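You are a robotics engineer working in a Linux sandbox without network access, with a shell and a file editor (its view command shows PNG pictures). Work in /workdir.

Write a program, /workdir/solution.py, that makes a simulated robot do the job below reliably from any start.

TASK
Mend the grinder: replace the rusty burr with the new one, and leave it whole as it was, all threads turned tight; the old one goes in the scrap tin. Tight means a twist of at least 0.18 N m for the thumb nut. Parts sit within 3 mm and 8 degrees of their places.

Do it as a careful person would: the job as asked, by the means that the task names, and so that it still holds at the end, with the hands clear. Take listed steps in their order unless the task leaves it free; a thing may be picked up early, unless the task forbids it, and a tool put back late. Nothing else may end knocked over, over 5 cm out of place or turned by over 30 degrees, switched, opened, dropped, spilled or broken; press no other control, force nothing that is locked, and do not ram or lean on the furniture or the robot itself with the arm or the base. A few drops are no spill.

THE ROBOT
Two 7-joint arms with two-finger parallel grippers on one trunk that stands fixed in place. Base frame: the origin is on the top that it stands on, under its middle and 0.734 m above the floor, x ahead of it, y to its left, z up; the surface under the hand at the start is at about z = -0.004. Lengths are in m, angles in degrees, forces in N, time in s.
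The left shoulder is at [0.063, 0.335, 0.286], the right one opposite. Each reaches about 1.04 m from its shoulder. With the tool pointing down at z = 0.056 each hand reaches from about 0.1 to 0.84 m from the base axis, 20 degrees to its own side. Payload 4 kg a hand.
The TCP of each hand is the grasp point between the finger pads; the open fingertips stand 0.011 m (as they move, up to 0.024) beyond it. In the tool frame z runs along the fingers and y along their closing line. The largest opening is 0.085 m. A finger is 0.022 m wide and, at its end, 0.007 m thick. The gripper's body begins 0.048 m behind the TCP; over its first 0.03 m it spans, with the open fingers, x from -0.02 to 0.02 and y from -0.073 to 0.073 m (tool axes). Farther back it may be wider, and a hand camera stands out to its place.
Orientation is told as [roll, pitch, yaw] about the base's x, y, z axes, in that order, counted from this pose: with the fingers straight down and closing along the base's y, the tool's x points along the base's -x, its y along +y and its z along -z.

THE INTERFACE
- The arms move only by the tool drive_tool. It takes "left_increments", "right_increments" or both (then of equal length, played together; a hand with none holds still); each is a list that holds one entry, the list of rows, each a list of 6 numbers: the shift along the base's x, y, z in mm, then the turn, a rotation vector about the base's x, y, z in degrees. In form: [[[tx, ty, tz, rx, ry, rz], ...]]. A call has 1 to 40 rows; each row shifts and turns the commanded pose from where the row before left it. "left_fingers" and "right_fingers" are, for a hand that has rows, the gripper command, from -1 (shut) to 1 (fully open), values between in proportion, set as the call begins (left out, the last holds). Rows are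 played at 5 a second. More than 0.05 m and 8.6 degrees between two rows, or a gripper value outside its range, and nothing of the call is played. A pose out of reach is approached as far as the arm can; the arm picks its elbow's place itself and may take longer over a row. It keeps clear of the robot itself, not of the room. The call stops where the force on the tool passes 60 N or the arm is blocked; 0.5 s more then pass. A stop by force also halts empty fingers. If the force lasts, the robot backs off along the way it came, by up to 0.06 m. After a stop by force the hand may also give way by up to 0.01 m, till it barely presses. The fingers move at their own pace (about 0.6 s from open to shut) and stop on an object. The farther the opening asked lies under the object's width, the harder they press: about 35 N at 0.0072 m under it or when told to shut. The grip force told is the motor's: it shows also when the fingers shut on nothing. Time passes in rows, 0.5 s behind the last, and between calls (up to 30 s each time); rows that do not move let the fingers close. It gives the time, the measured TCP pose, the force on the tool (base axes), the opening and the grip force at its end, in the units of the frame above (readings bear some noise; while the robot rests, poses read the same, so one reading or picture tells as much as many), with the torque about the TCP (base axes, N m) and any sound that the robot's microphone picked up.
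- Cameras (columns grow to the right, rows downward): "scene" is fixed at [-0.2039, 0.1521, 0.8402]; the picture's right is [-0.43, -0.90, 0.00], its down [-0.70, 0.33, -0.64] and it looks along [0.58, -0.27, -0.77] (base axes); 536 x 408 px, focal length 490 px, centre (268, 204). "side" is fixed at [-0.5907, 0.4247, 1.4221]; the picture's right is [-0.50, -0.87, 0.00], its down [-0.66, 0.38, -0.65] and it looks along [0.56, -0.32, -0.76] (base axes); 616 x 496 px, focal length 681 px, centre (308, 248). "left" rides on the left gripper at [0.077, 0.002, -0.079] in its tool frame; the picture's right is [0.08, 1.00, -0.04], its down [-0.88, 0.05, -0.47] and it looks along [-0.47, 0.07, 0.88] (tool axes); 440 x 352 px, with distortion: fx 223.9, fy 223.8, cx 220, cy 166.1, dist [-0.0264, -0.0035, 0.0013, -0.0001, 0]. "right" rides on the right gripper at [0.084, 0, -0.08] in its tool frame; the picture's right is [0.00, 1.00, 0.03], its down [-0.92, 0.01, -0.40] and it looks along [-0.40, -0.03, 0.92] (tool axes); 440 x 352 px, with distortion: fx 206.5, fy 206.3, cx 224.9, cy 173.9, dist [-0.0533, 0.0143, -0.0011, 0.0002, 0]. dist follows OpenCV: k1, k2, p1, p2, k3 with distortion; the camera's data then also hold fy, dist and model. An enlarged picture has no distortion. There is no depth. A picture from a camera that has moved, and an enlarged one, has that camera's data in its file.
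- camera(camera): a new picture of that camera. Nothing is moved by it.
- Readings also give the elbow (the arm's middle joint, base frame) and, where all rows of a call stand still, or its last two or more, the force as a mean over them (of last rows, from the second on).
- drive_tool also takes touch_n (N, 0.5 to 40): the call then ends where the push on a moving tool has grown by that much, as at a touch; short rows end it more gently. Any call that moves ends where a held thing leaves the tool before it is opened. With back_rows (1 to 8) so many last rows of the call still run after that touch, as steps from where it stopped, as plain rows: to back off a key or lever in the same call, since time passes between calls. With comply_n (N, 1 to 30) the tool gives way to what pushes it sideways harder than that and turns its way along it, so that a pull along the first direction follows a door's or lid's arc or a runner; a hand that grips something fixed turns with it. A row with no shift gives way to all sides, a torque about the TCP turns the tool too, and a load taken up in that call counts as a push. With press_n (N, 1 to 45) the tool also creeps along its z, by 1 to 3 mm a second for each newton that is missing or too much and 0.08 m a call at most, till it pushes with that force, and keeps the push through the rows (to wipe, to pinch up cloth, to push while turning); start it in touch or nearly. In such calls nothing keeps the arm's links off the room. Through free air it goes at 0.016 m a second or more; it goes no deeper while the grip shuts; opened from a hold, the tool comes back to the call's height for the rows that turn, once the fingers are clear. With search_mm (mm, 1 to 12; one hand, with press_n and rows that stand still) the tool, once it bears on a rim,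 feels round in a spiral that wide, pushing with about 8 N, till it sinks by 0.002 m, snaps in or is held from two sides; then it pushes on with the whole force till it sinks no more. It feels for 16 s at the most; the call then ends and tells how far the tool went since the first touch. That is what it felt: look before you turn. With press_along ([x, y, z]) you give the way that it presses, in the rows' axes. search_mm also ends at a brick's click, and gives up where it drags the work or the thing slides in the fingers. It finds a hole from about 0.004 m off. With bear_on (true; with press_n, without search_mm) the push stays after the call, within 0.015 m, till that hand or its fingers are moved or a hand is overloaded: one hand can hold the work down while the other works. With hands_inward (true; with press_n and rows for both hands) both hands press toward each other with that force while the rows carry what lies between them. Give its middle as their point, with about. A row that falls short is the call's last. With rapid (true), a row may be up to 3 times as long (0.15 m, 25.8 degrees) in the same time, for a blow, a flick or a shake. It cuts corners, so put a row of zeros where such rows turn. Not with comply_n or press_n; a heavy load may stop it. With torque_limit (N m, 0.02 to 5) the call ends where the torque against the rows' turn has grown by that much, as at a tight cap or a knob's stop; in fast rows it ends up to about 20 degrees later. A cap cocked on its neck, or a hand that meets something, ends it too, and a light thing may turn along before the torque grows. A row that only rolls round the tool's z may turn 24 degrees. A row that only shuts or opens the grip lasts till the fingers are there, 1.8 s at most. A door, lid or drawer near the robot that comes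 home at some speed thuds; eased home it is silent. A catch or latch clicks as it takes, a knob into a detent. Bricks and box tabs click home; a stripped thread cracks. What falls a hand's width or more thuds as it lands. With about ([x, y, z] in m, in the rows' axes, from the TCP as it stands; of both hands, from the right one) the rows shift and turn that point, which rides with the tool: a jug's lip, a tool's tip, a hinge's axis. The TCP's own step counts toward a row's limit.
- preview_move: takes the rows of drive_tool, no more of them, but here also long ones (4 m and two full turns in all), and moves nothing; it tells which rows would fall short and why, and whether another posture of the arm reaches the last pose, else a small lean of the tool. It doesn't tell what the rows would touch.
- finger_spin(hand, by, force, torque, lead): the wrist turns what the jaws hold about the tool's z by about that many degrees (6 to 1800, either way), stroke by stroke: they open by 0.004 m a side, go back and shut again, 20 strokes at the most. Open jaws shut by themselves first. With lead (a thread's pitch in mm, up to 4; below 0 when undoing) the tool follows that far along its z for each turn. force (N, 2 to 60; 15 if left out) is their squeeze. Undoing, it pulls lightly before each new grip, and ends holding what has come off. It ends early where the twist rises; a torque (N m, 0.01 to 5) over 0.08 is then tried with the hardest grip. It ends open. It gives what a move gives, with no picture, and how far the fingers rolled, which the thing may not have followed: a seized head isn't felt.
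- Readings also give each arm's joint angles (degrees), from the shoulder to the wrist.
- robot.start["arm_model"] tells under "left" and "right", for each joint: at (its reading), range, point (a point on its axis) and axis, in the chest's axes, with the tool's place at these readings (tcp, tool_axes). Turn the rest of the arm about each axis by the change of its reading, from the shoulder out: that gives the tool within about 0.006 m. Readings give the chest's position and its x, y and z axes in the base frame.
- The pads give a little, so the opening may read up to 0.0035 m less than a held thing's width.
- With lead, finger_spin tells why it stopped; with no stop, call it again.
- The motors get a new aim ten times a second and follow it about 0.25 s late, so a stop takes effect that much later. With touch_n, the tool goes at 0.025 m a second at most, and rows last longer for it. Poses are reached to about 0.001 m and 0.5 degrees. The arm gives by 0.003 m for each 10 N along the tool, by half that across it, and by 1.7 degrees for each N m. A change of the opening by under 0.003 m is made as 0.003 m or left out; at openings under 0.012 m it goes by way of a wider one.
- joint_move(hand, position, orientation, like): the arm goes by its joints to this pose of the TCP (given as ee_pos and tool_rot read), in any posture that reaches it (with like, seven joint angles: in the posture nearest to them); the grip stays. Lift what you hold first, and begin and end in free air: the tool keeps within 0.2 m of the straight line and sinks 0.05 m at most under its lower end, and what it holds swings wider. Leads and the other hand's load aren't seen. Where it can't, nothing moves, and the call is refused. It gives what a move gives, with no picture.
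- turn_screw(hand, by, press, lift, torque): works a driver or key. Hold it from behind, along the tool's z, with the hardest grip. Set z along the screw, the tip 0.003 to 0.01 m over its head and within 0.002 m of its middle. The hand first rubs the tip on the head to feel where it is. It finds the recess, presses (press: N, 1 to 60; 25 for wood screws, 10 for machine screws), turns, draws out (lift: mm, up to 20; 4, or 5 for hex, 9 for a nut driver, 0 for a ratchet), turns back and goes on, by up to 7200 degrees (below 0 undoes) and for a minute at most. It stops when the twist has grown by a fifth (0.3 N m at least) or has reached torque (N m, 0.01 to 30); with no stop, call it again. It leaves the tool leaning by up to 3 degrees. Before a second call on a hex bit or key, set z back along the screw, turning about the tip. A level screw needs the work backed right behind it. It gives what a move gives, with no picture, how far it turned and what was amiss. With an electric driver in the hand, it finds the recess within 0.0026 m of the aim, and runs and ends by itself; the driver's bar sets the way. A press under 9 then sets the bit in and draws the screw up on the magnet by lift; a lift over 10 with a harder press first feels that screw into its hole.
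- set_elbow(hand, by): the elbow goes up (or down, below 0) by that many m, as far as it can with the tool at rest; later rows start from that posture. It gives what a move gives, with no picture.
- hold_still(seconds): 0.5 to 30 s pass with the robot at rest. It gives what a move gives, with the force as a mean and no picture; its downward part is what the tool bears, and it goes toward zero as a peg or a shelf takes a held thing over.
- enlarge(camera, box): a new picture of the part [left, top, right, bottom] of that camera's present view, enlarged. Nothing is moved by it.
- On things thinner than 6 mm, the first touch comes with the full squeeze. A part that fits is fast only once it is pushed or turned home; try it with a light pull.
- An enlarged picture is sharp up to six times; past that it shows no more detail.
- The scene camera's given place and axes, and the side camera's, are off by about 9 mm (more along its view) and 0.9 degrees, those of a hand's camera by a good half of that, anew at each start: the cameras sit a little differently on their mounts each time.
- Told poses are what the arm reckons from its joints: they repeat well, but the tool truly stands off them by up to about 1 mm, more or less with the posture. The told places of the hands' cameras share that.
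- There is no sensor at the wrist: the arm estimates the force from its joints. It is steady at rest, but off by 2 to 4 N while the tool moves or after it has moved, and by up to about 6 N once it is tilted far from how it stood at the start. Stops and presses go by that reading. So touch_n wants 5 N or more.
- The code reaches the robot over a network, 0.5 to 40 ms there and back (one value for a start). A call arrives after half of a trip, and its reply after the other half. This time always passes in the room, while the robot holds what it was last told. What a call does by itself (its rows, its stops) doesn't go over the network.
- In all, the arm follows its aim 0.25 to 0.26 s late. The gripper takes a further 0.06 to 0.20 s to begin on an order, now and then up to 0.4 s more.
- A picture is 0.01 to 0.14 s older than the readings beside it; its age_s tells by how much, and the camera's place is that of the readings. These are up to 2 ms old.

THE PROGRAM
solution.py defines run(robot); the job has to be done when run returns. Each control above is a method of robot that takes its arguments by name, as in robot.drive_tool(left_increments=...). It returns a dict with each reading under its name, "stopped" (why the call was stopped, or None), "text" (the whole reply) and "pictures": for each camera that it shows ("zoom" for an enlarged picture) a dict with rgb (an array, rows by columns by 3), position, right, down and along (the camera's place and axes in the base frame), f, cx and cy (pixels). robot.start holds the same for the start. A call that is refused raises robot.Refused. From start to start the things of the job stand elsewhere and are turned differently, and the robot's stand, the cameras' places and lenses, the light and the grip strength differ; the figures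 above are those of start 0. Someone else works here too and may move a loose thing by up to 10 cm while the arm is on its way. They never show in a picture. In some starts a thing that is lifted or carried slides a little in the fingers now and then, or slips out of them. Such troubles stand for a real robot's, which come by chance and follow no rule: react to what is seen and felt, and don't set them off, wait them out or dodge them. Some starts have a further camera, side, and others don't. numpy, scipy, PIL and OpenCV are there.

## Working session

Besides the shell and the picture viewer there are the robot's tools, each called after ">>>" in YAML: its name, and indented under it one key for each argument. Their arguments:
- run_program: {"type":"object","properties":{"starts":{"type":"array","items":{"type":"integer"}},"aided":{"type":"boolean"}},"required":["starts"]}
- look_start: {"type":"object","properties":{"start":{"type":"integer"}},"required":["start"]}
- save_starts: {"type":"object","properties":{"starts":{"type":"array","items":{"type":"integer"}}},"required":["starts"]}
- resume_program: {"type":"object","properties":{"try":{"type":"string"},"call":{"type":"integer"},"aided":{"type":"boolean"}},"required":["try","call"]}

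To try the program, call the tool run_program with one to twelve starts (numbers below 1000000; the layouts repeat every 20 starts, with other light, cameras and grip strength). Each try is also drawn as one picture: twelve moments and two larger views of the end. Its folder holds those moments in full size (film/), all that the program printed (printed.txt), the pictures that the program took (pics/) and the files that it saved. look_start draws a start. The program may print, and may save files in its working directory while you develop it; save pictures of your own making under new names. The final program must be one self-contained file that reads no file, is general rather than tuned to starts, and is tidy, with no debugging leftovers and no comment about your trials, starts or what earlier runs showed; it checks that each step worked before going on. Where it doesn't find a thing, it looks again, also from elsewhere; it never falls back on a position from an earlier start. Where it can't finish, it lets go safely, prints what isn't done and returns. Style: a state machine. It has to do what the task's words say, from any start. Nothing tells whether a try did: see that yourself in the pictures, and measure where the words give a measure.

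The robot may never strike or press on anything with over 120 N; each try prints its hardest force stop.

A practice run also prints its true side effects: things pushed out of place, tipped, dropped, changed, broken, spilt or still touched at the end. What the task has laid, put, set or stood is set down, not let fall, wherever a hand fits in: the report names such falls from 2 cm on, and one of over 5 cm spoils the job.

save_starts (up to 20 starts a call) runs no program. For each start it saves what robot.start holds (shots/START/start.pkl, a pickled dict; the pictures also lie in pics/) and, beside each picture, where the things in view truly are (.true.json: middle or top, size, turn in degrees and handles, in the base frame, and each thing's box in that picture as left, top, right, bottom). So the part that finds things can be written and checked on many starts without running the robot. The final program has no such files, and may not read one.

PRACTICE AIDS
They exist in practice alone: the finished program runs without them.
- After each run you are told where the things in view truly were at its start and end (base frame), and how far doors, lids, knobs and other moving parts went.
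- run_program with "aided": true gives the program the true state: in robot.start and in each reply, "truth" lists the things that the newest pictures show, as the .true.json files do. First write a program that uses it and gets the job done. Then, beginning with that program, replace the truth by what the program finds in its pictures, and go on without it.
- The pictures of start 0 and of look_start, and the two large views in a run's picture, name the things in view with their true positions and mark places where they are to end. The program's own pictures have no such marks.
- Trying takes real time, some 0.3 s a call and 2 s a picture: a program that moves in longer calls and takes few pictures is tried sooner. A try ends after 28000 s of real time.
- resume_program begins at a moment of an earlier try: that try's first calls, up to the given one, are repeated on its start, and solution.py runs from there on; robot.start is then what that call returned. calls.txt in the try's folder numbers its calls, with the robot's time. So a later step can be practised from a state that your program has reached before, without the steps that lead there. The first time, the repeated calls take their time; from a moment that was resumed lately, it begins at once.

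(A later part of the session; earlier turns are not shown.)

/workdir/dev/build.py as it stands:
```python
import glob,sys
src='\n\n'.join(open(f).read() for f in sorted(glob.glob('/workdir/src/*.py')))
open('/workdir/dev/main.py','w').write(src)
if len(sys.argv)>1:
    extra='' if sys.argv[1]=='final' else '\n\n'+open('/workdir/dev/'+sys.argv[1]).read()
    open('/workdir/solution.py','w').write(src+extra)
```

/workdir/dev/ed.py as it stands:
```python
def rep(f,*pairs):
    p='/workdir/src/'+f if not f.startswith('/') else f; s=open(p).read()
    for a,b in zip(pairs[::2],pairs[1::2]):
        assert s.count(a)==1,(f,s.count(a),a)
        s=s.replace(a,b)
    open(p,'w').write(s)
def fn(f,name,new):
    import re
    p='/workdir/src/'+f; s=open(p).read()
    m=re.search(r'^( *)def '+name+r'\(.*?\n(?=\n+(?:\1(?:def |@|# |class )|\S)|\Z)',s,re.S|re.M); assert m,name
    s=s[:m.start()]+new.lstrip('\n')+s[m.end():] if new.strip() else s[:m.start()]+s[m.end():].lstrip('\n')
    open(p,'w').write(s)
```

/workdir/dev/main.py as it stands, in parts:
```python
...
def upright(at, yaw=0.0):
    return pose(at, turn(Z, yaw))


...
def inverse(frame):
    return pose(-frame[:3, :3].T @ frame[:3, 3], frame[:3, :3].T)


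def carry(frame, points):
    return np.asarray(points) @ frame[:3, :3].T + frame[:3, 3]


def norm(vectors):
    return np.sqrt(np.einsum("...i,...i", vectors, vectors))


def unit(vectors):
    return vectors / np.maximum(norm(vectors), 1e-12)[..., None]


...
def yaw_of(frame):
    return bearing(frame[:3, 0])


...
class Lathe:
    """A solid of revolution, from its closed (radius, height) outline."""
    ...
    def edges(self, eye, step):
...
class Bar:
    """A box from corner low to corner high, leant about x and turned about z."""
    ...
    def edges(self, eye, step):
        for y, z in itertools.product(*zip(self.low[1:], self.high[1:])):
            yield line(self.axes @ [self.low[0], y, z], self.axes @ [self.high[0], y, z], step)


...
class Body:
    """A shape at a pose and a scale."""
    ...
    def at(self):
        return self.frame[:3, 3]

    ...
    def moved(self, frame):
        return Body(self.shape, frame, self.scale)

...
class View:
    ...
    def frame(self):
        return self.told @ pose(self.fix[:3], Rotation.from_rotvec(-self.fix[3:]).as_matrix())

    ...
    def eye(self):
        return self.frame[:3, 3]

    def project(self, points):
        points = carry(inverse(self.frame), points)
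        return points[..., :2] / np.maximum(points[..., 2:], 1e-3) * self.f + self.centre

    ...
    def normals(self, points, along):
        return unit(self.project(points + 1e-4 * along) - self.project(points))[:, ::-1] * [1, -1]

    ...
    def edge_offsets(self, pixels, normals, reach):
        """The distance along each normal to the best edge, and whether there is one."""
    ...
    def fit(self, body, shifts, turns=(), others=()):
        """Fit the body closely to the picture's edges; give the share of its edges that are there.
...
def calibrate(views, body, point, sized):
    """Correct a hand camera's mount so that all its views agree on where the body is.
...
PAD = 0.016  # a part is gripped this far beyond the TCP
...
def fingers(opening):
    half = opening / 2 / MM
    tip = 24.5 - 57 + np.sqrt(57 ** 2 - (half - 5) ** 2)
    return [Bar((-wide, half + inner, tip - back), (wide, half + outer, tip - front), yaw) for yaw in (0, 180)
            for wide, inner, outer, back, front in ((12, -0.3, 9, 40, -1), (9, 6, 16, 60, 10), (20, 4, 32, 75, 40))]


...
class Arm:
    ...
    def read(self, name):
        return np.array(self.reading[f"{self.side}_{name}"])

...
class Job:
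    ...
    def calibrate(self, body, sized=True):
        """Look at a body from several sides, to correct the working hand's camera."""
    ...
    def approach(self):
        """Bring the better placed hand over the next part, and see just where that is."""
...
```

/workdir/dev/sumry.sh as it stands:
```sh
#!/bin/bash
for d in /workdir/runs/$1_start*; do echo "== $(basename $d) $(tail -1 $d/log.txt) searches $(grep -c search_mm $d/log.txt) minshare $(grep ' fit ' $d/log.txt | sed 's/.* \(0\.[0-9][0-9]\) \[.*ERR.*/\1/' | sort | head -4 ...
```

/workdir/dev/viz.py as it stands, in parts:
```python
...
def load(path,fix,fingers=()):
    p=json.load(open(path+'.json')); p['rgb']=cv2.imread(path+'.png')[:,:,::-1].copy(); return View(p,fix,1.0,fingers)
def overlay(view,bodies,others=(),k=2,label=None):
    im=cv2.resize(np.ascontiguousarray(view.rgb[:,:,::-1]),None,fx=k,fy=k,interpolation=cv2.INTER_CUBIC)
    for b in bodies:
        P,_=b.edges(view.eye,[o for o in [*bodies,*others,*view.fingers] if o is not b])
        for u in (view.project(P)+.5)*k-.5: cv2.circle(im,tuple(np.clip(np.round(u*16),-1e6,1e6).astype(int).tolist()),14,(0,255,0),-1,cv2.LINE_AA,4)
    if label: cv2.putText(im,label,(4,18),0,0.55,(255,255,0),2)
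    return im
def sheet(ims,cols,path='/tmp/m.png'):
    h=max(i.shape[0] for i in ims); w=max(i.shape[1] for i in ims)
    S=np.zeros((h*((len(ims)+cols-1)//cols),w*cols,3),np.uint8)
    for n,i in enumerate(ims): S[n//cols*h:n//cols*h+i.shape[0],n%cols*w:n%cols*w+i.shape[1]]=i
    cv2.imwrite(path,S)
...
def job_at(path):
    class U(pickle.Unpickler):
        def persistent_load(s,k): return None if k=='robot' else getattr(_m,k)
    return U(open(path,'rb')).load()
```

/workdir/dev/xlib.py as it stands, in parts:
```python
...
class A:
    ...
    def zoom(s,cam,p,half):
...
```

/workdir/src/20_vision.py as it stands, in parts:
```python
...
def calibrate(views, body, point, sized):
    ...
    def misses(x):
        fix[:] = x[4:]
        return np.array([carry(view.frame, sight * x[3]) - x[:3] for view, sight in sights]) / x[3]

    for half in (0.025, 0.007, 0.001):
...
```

```bash
cd /workdir/dev; ls ../runs/021_start6/pics | sed -n '1,6p;60,70p'; cat > /tmp/c.py <<'E'
from viz import *
ims=[]
for run,n in (('021_start6',155),('021_start1',145),('021_start0',144)):
    d='/workdir/runs/'+run
    st=[f for f in sorted(glob.glob(d+'/state/*approach.pkl')) if int(f.split('/')[-1][:3])<n][-1]
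    job=job_at(st)
    calls=[l for l in open(d+'/calls.txt') if 'enlarge' in l]
    idx=[i for i,l in enumerate(calls) if int(l.split()[0].strip(':.'))<=n][-5:]
    pics=sorted(glob.glob(d+'/pics/*zoom.png'))
    fix=np.zeros(6); V=[load(pics[i][:-4],fix) for i in idx]
    b=job.hopper.moved(job.hopper.frame); w=calibrate(V,b,Z*.056,True); print(run,w*1000,fix*1000)
    for v in V:
        s=b.moved(b.frame); sh=v.fit(s,np.eye(3)*.01); print('  ',round(sh,2),(s.at-b.at)@v.frame[:3,:3]*1000)
        if run!='021_start0': ims.append(overlay(v,[b],k=1))
sheet(ims,5)
E
python -c "import sys; sys.path.insert(0,'/workdir/dev'); exec(open('/tmp/c.py').read())"
```

```text
000_left.json
000_left.png
000_right.json
000_right.png
000_scene.json
000_scene.png
121_zoom.png
122_zoom.json
122_zoom.png
127_zoom.json
127_zoom.png
130_zoom.json
130_zoom.png
135_zoom.json
135_zoom.png
139_zoom.json
139_zoom.png
021_start6 inf [0. 0. 0. 0. 0. 0.]
   0.0 [ 0. -0.  0.]
   0.0 [ 0. -0.  0.]
   0.0 [0. 0. 0.]
   0.0 [ 0. -0.  0.]
   0.0 [ 0. -0.  0.]
021_start1 inf [0. 0. 0. 0. 0. 0.]
   0.0 [ 0.  0. -0.]
   0.0 [-0.  0. -0.]
   0.0 [-0. -0. -0.]
   0.0 [-0.  0. -0.]
   0.0 [-0.  0. -0.]
021_start0 0.15052013147512575 [2.99 0.49 7.65 3.91 0.37 0.86]
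   0.9 [-0.01  0.08 -0.07]
   0.89 [ 0.03  0.   -0.02]
   0.85 [ 0.   -0.09 -0.05]
   0.87 [-0.06  0.07 -0.02]
   0.86 [ 0.03 -0.07  0.14]
```

```bash
cd /workdir/dev; ls ../runs/021_start6/pics | tail -3; ls ../runs/021_start6/pics | wc -l; grep -c enlarge ../runs/021_start6/calls.txt;  cat > /tmp/c.py <<'E'
from viz import *
ims=[]
for run,n in (('021_start6',155),('021_start1',145)):
    d='/workdir/runs/'+run
    st=[f for f in sorted(glob.glob(d+'/state/*approach.pkl')) if int(f.split('/')[-1][:3])<n][-1]
    job=job_at(st)
    pics=[p for p in sorted(glob.glob(d+'/pics/*zoom.png')) if n-10<int(p.split('/')[-1][:3])<=n]; print(pics)
    fix=np.zeros(6); V=[load(p[:-4],fix) for p in pics]
    b=job.hopper.moved(job.hopper.frame); w=calibrate(V,b,Z*.056,True); print(run,w*1000,fix*1000)
    for v in V:
        s=b.moved(b.frame); sh=v.fit(s,np.eye(3)*.01); print('  ',round(sh,2),(s.at-b.at)@v.frame[:3,:3]*1000)
        ims.append(overlay(v,[s],k=1))
sheet(ims,3)
E
PYTHONPATH=/workdir/dev python /tmp/c.py
```

```text
296_zoom.png
298_zoom.json
298_zoom.png
178
85Traceback (most recent call last):
  File "/tmp/c.py", line 1, in <module>
    from viz import *
  File "/workdir/dev/viz.py", line 2, in <module>
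    from main import *
  File "/workdir/dev/main.py", line 12, in <module>
    import cv2
ModuleNotFoundError: No module named 'cv2'
```

View /tmp/m.png

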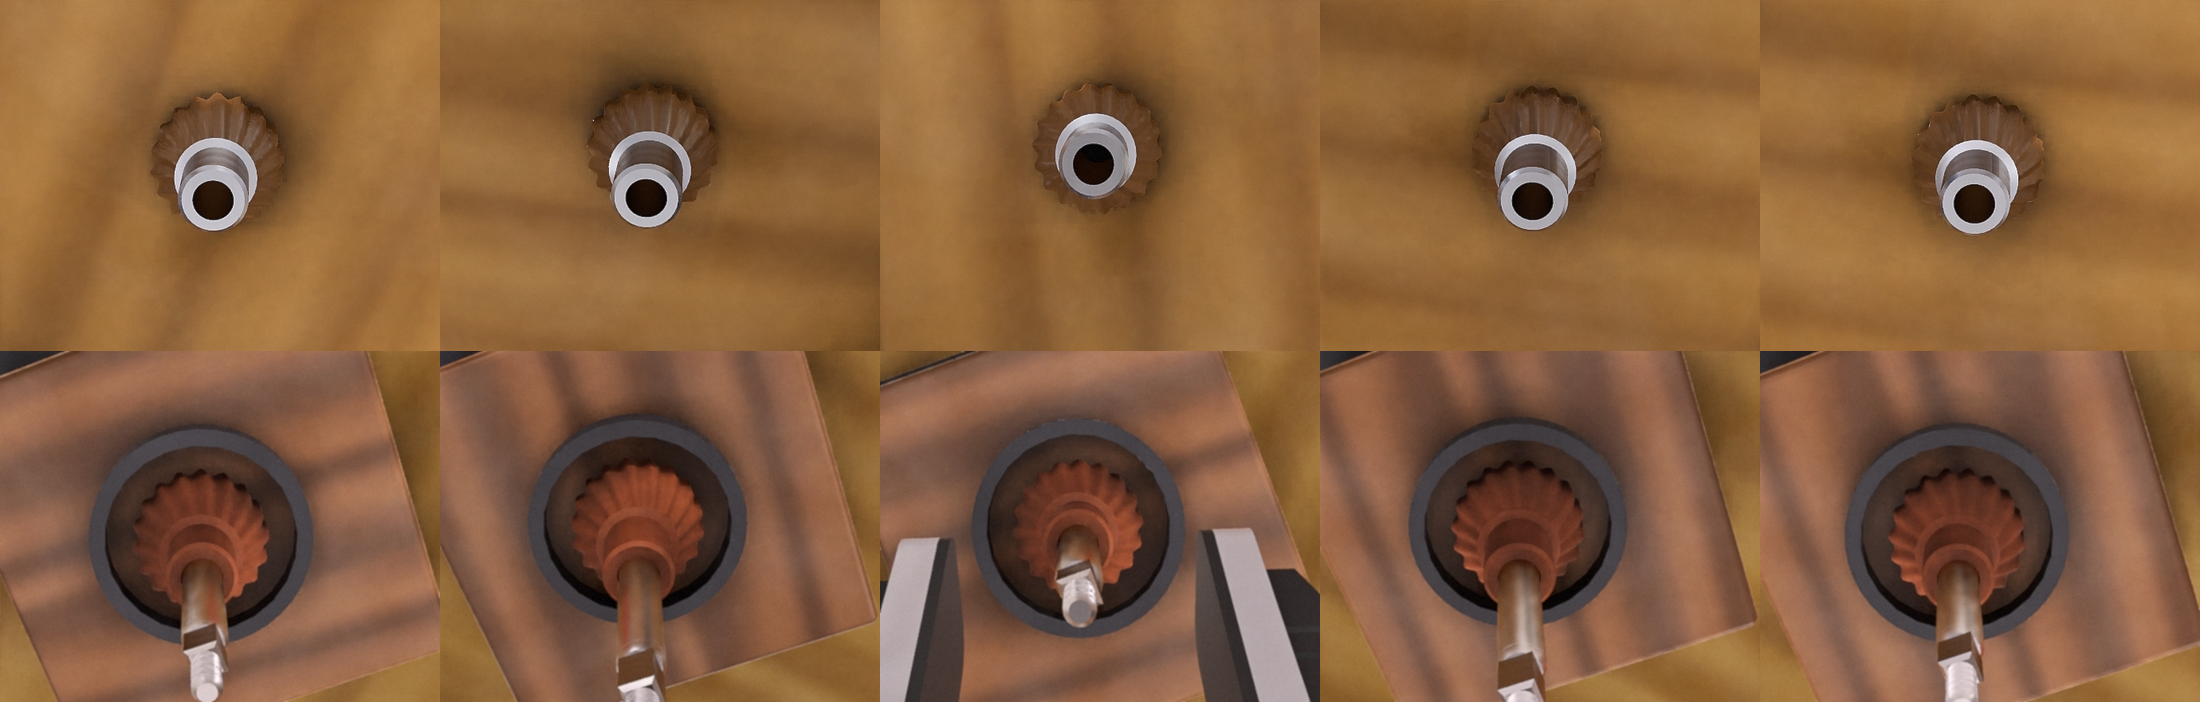

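```bash
cd /workdir/dev; cat > t1.py <<'E'
from ed import *
rep('20_vision.py','''        return np.array([carry(view.frame, sight * x[3]) - x[:3] for view, sight in sights]) / x[3]
''','''        seen = np.array([sight for _, sight in sights])
        gaps = seen - np.array([carry(inverse(view.frame), x[:3]) for view, _ in sights]) / x[3]
        depths = unit(seen) * (unit(seen) * gaps).sum(1, keepdims=True)
        return gaps - depths * (1 - body.radius / norm(seen))[:, None]
''')
E
python t1.py; python build.py; cat > t2.py <<'E'
from viz import *
for run,ns,who in (('021_start6',(155,168,181,207,233,259),'new'),('021_start1',(132,145,158,171),'old'),('021_start0',(144,),'hopper')):
  for n in ns:
    d='/workdir/runs/'+run
    st=[f for f in sorted(glob.glob(d+'/state/*approach.pkl')) if int(f.split('/')[-1][:3])<n][-1]
    job=job_at(st)
    calls=[l for l in open(d+'/calls.txt') if 'enlarge' in l]
    idx=[i for i,l in enumerate(calls) if int(l.split()[0].strip(':.'))<=n][-5:]
    pics=sorted(glob.glob(d+'/pics/*zoom.png'))
    fix=np.zeros(6); V=[load(pics[i][:-4],fix) for i in idx]
    p=getattr(job,who); b=p.moved(p.frame); w=calibrate(V,b,Z*(.056 if who=='hopper' else .03),True)
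    L=job.arm.lens; L.fix=fix; g=carry(inverse(L.told),Z*PAD)
    print(run,round(w*1000,2),fix[:3]*1000,np.degrees(fix[3:]),'grip',(carry(L.frame,g)-Z*PAD)*1000)
E
python t2.py
```

```text
021_start6 0.22 [2.27 4.4  1.93] [-0.47 -0.04  0.39] grip [-4.12  2.48  0.31]
021_start6 0.23 [1.68 4.09 2.08] [-0.42 -0.19  0.6 ] grip [-3.87  2.58  0.79]
021_start6 0.19 [3.17 4.5  2.24] [-0.54  0.21  0.15] grip [-4.04  2.95  0.93]
021_start6 0.18 [3.26 4.83 1.82] [-0.55  0.23  0.1 ] grip [-4.14  2.98  0.42]
021_start6 0.17 [2.1  4.24 1.65] [-0.45 -0.07  0.27] grip [-3.74  2.54  0.38]
021_start6 0.19 [1.93 4.37 1.76] [-0.44 -0.11  0.45] grip [-3.93  2.58  0.41]
021_start1 0.25 [ 6.38 -2.47  6.1 ] [-0.35 -0.17 -0.01] grip [0.26 6.45 7.28]
021_start1 0.29 [ 6.54 -1.95  5.86] [-0.49 -0.1   0.07] grip [0.2  6.78 6.86]
021_start1 0.3 [ 6.38 -1.92  6.19] [-0.55 -0.17 -0.02] grip [0.15 6.71 7.22]
021_start1 0.18 [ 6.97 -2.    5.74] [-0.49  0.01  0.06] grip [0.27 7.   6.78]
021_start0 0.1 [3.02 0.37 7.6 ] [0.25 0.02 0.06] grip [-3.76  2.85  6.53]
```

```bash
cd /workdir/dev; cat >> viz.py <<'E'
def pic_of(d,n):
    calls=[int(l.split()[0].strip(':.')) for l in open(d+'/calls.txt') if 'enlarge' in l]
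    return sorted(glob.glob(d+'/pics/*zoom.png'),key=lambda p:int(p.split('/')[-1].split('_')[0]))[calls.index(n)][:-4]
SH={'thumb nut':'NUT','grinder crank':'CRANK','brass hopper':'HOPPER','burr':'BURR','grinder base':'BASE'}
def fit_at(run,n):
    d='/workdir/runs/'+run; r=pickle.load(open(d+'/fits/%03d.pkl'%n,'rb'))
    return load(pic_of(d,n),r['fix'],[Body(fingers(r['opening']),r['tool'])]),Body(getattr(_m,SH[r['name']]),r['frame'],r['scale']),r
E
cat > t2.py <<'E'
from viz import *
ims=[]
for run,n in (('021_start1',232),('021_start2',190),('021_start3',187),('021_start7',104)):
    v,b,r=fit_at(run,n); b.frame=upright(b.at,yaw_of(b.frame)); v.fit(b,np.diag([.002,.002,.0002]),[Z*3]); ims.append(overlay(v,[b],k=2))
sheet(ims,2)
E
python t2.py
```

```text
(no output)
```

View /tmp/m.png

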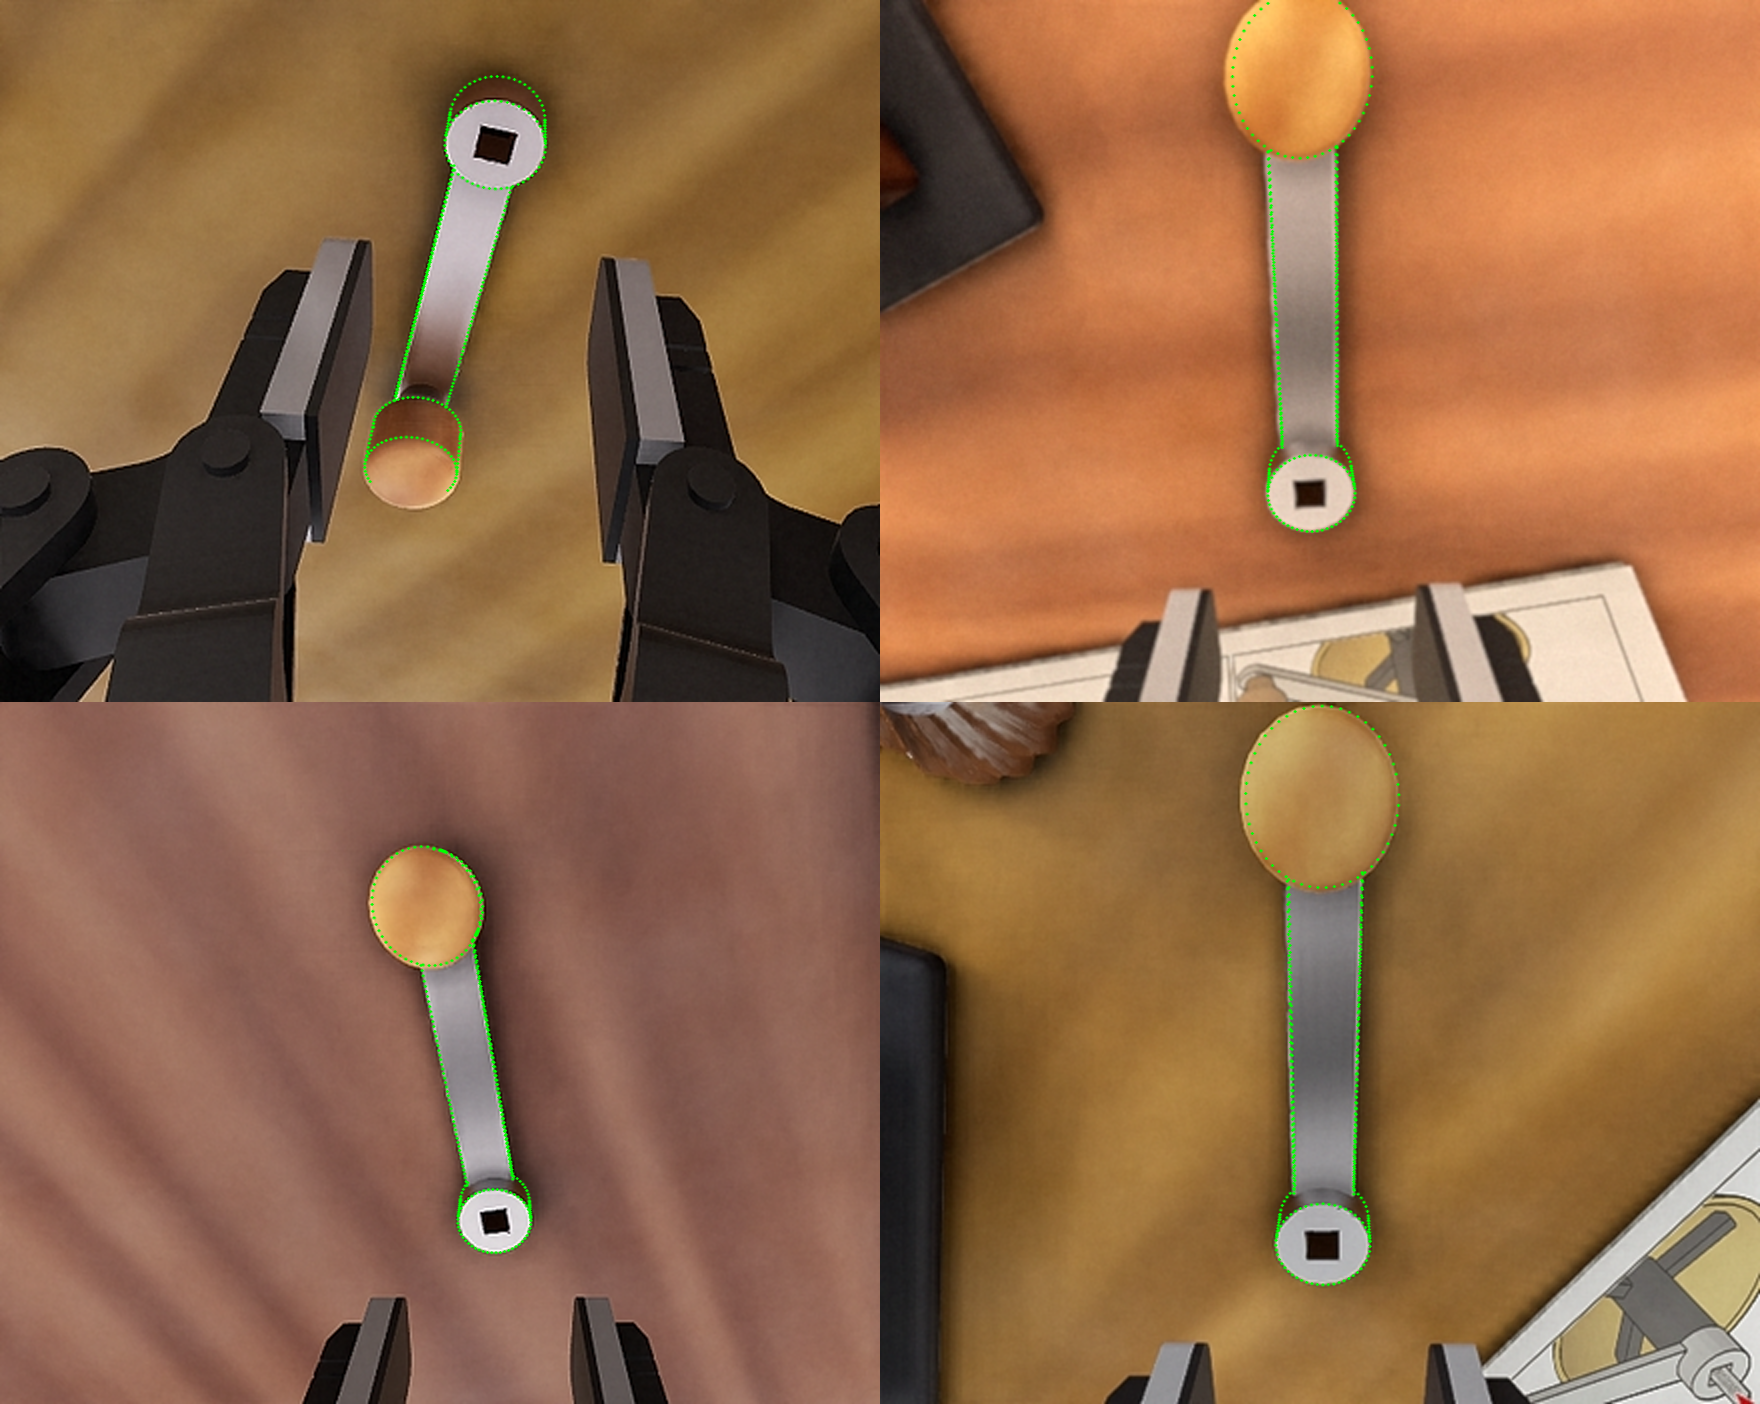

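```bash
cd /workdir/dev; cat > t2.py <<'E'
from viz import *
import re
D=[]
for d in sorted(glob.glob('/workdir/runs/021_start*')):
    for l in open(d+'/log.txt'):
        if 'fit sight grinder crank' in l and l.strip().endswith('tilt(true) 0') and float(l.split()[6])>.5:
            v,b,r=fit_at(d.split('/')[-1],int(l.split()[0])); 
            if b.at[2]<.05: b.frame=upright(b.at,yaw_of(b.frame)); D.append((v,b))
print(len(D))
def shape(p):
    kr,k0,k1,kx,bw,bz,h,hr,hz=p
    return [Lathe([(0, 0), (hr, 0), (hr, hz), (0, hz)], [1, 2], [1]),
         Lathe([(0, 3.8), (5.3, 3.8), (6.2, 9), (kr, k0), (kr, k1), (9.3, 28), (4.5, 31), (0, 31)],[3, 4], [3], x=kx),
         Bar((8, -bw, 0), (85, bw, bz)),*(Bar((-h,-h,hz),(h,h,hz),y) for y in (0,90))]
def score(p):
    S=shape(p); t=[]
    for v,b in D:
        c=Body(S,b.frame,b.scale); v.fit(c,np.diag([.002,.002,.0003]),[Z*3])
        P,A=c.edges(v.eye,v.fingers); g,f=v.edge_offsets(v.project(P),v.normals(P,A),3); t.append((np.exp(-(g/.8)**2)*f).mean())
    return np.mean(t)
p=np.array([11,13.5,25.5,80,6.8,3.8,3.5,10.1,11.5]); st=np.array([.2,1,1,.4,.15,.4,.1,.1,.3]); best=score(p); print(best)
for it in range(3):
    for i in range(len(p)):
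        for s in (1,-1):
            while True:
                q=p.copy(); q[i]+=s*st[i]; sc=score(q)
                if sc<=best: break
                p,best=q,sc
    print(best,p)
for v,b in D:
    c=Body(shape(p),b.frame,b.scale); s=v.fit(c,np.diag([.002,.002,.002]),np.eye(3)*3); print('%.2f'%s,np.degrees(c.frame[2,:2]),(c.at-b.at)*1000)
E
time python t2.py
```

```text
13
0.6756565798201364
0.6878730098228986 [11.  13.5 25.5 80.   6.8  3.4  3.4 10.  10.9]
0.6889400332271344 [11.  13.5 25.5 80.   6.8  3.   3.5 10.  10.9]
0.7094353485147902 [11.   13.5  25.5  80.    6.95  1.4   3.5  10.1  10.6 ]
0.87 [-0.01 -0.23] [-0.2  -0.02  0.52]
0.85 [-1.02 -0.26] [ 0.68 -0.36  1.92]
0.95 [ 0.6  -0.45] [-0.39  0.94 -1.07]
0.92 [1.63 0.24] [-1.23  1.37 -2.15]
0.96 [-0.07 -0.35] [ 0.36 -0.21  1.56]
0.94 [ 0.06 -0.46] [-0.08  0.53  1.07]
0.96 [ 0.84 -0.61] [-0.4  -1.3  -1.46]
0.96 [-0.33  1.13] [0.29 0.64 0.15]
0.94 [-0.29 -1.15] [-0.53  0.29  0.1 ]
0.96 [ 0.23 -1.52] [-0.36  0.34  0.32]
0.60 [-1.53  0.74] [-0.17  0.45  2.68]
0.93 [-0.31  0.08] [-0.15  0.4   0.38]
0.96 [-0.11 -0.79] [-0.82  0.54  0.06]
real	1m9.472s
user	1m8.757s
sys	0m0.106s
```

```bash
cd /workdir/dev; grep -B3 'TROUBLE unscrew' ../runs/021_start0/log.txt | cut -c1-200; grep -B3 -A1 search_mm ../runs/021_start[137]/log.txt | cut -c18-150; cat > t2.py <<'E'
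from viz import *
ims=[]
for s in (0,2,3,7):
    d='/workdir/runs/021_start%d'%s; L=open(d+'/log.txt').read().split('\n')
    i=[k for k,l in enumerate(L) if 'STATE check rusty' in l][-1]
    ims.append(cv2.imread(d+'/fits/%03d.jpg'%int(L[i+1].split()[0])))
sheet(ims,4)
E
python t2.py
```

```text
 75   188    . drive r 12  [201.4 -13.8 205.7] [-1.4, -1.3, 115.4] F [1.3, 0.1, -3.7] Mz -0.21 w 39.5 0.2 q [126  38  95 116 -41  71 -79] 
 76   189    . drive r 1 {'right_fingers': -1.0} [201.8 -14.3 205.5] [-1.0, -1.7, 115.9] F [2.1, -1.8, -1.5] Mz -0.14 w 24.0 35.0 q [126  37  95 116 -41  71 -79] 
 77   193    . drive r 12  [202.2 -14.6 208. ] [1.8, -0.2, 15.9] F [-2.8, -5.1, -2.8] Mz -0.19 w 24.0 34.7 q [ 10  48 -96 112  50  78  74] 
 77   193 TROUBLE unscrew Trouble('the hand did not follow') [('unscrew', 1126), ('roll', 730)]
1/log.txt-244   533    . drive r 14 {'touch_n': 6} [246.5  27.6 220.2] [0.5, 1.1, -121.4] F [-1.1, -0.5, 1.1] Mz 0.02 w 20.8 35.2 q [
1/log.txt-245   534    . drive r 3  [246.   28.3 222.9] [0.5, 1.1, -122.3] F [-0.9, -0.8, -0.9] Mz -0.02 w 20.8 34.5 q [ 39  20 -31 1
1/log.txt-246   536    . drive r 12 {'touch_n': 6} [246.1  27.9 219.8] [0.5, 1.1, -122.3] F [-1.1, -0.3, 1.2] Mz 0.01 w 20.8 34.2 q [
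1/log.txt:247   542    . drive r 2 {'press_n': 8, 'search_mm': 3, 'press_along': [0, 0, -1]} [245.3  25.3 195.8] [0.7, 1.9, -122.2] F
1/log.txt-248   543    . drive r 3 {'touch_n': 6} [245.4  25.4 195.8] [0.6, 1.6, -122.2] F [-0.4, 0.5, 0.8] Mz 0.1 w 20.8 35.5 q [ 40

3/log.txt-199   441    . drive l 13 {'touch_n': 6} [601.9  41.5 208.8] [1.6, -2.0, -96.2] F [-1.1, -0.7, -0.5] Mz 0.04 w 20.0 37.0 q 
3/log.txt-200   442    . drive l 3  [601.9  41.7 211.9] [1.3, -2.5, -96.7] F [1.0, -0.4, -1.6] Mz -0.1 w 20.0 36.7 q [ 50  52  60  59
3/log.txt-201   444    . drive l 14 {'touch_n': 6} [602.2  41.6 209. ] [1.3, -2.5, -96.7] F [-0.6, -0.7, 0.1] Mz -0.05 w 20.0 37.0 q 
3/log.txt:202   449    . drive l 2 {'press_n': 8, 'search_mm': 3, 'press_along': [0, 0, -1]} [602.1  43.5 185.5] [1.5, -2.5, -96.4] F
3/log.txt-203   451    . drive l 5 {'touch_n': 6} [602.1  43.5 185.5] [1.5, -2.6, -96.4] F [-0.8, 0.3, 0.7] Mz 0.07 w 20.0 36.4 q [ 5

7/log.txt-162   354    . drive r 40 {'touch_n': 6} [489.    2.8 208.3] [0.3, 26.0, -74.6] F [0.5, 1.0, 1.8] Mz 0.04 w 17.2 36.1 q [ -
7/log.txt-163   356    . drive r 3  [489.1   3.  211.8] [-0.2, 25.8, -74.8] F [0.1, 0.9, -0.2] Mz -0.09 w 17.2 36.1 q [ -8  48 -62  8
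7/log.txt-164   357    . drive r 30 {'touch_n': 6} [489.1   2.8 207.3] [-0.1, 25.9, -74.8] F [0.9, 1.6, -0.2] Mz -0.01 w 17.2 36.0 q 
7/log.txt:165   366    . drive r 2 {'press_n': 8, 'search_mm': 3, 'press_along': [0, 0, -1]} [490.2   2.6 129.2] [-2.0, 23.7, -75.7] 
7/log.txt-166   367    . drive r 3 {'touch_n': 6} [489.5   1.5 129.3] [-0.1, 25.1, -74.9] F [0.7, 1.0, 1.1] Mz 0.13 w 17.2 36.0 q [ -
```

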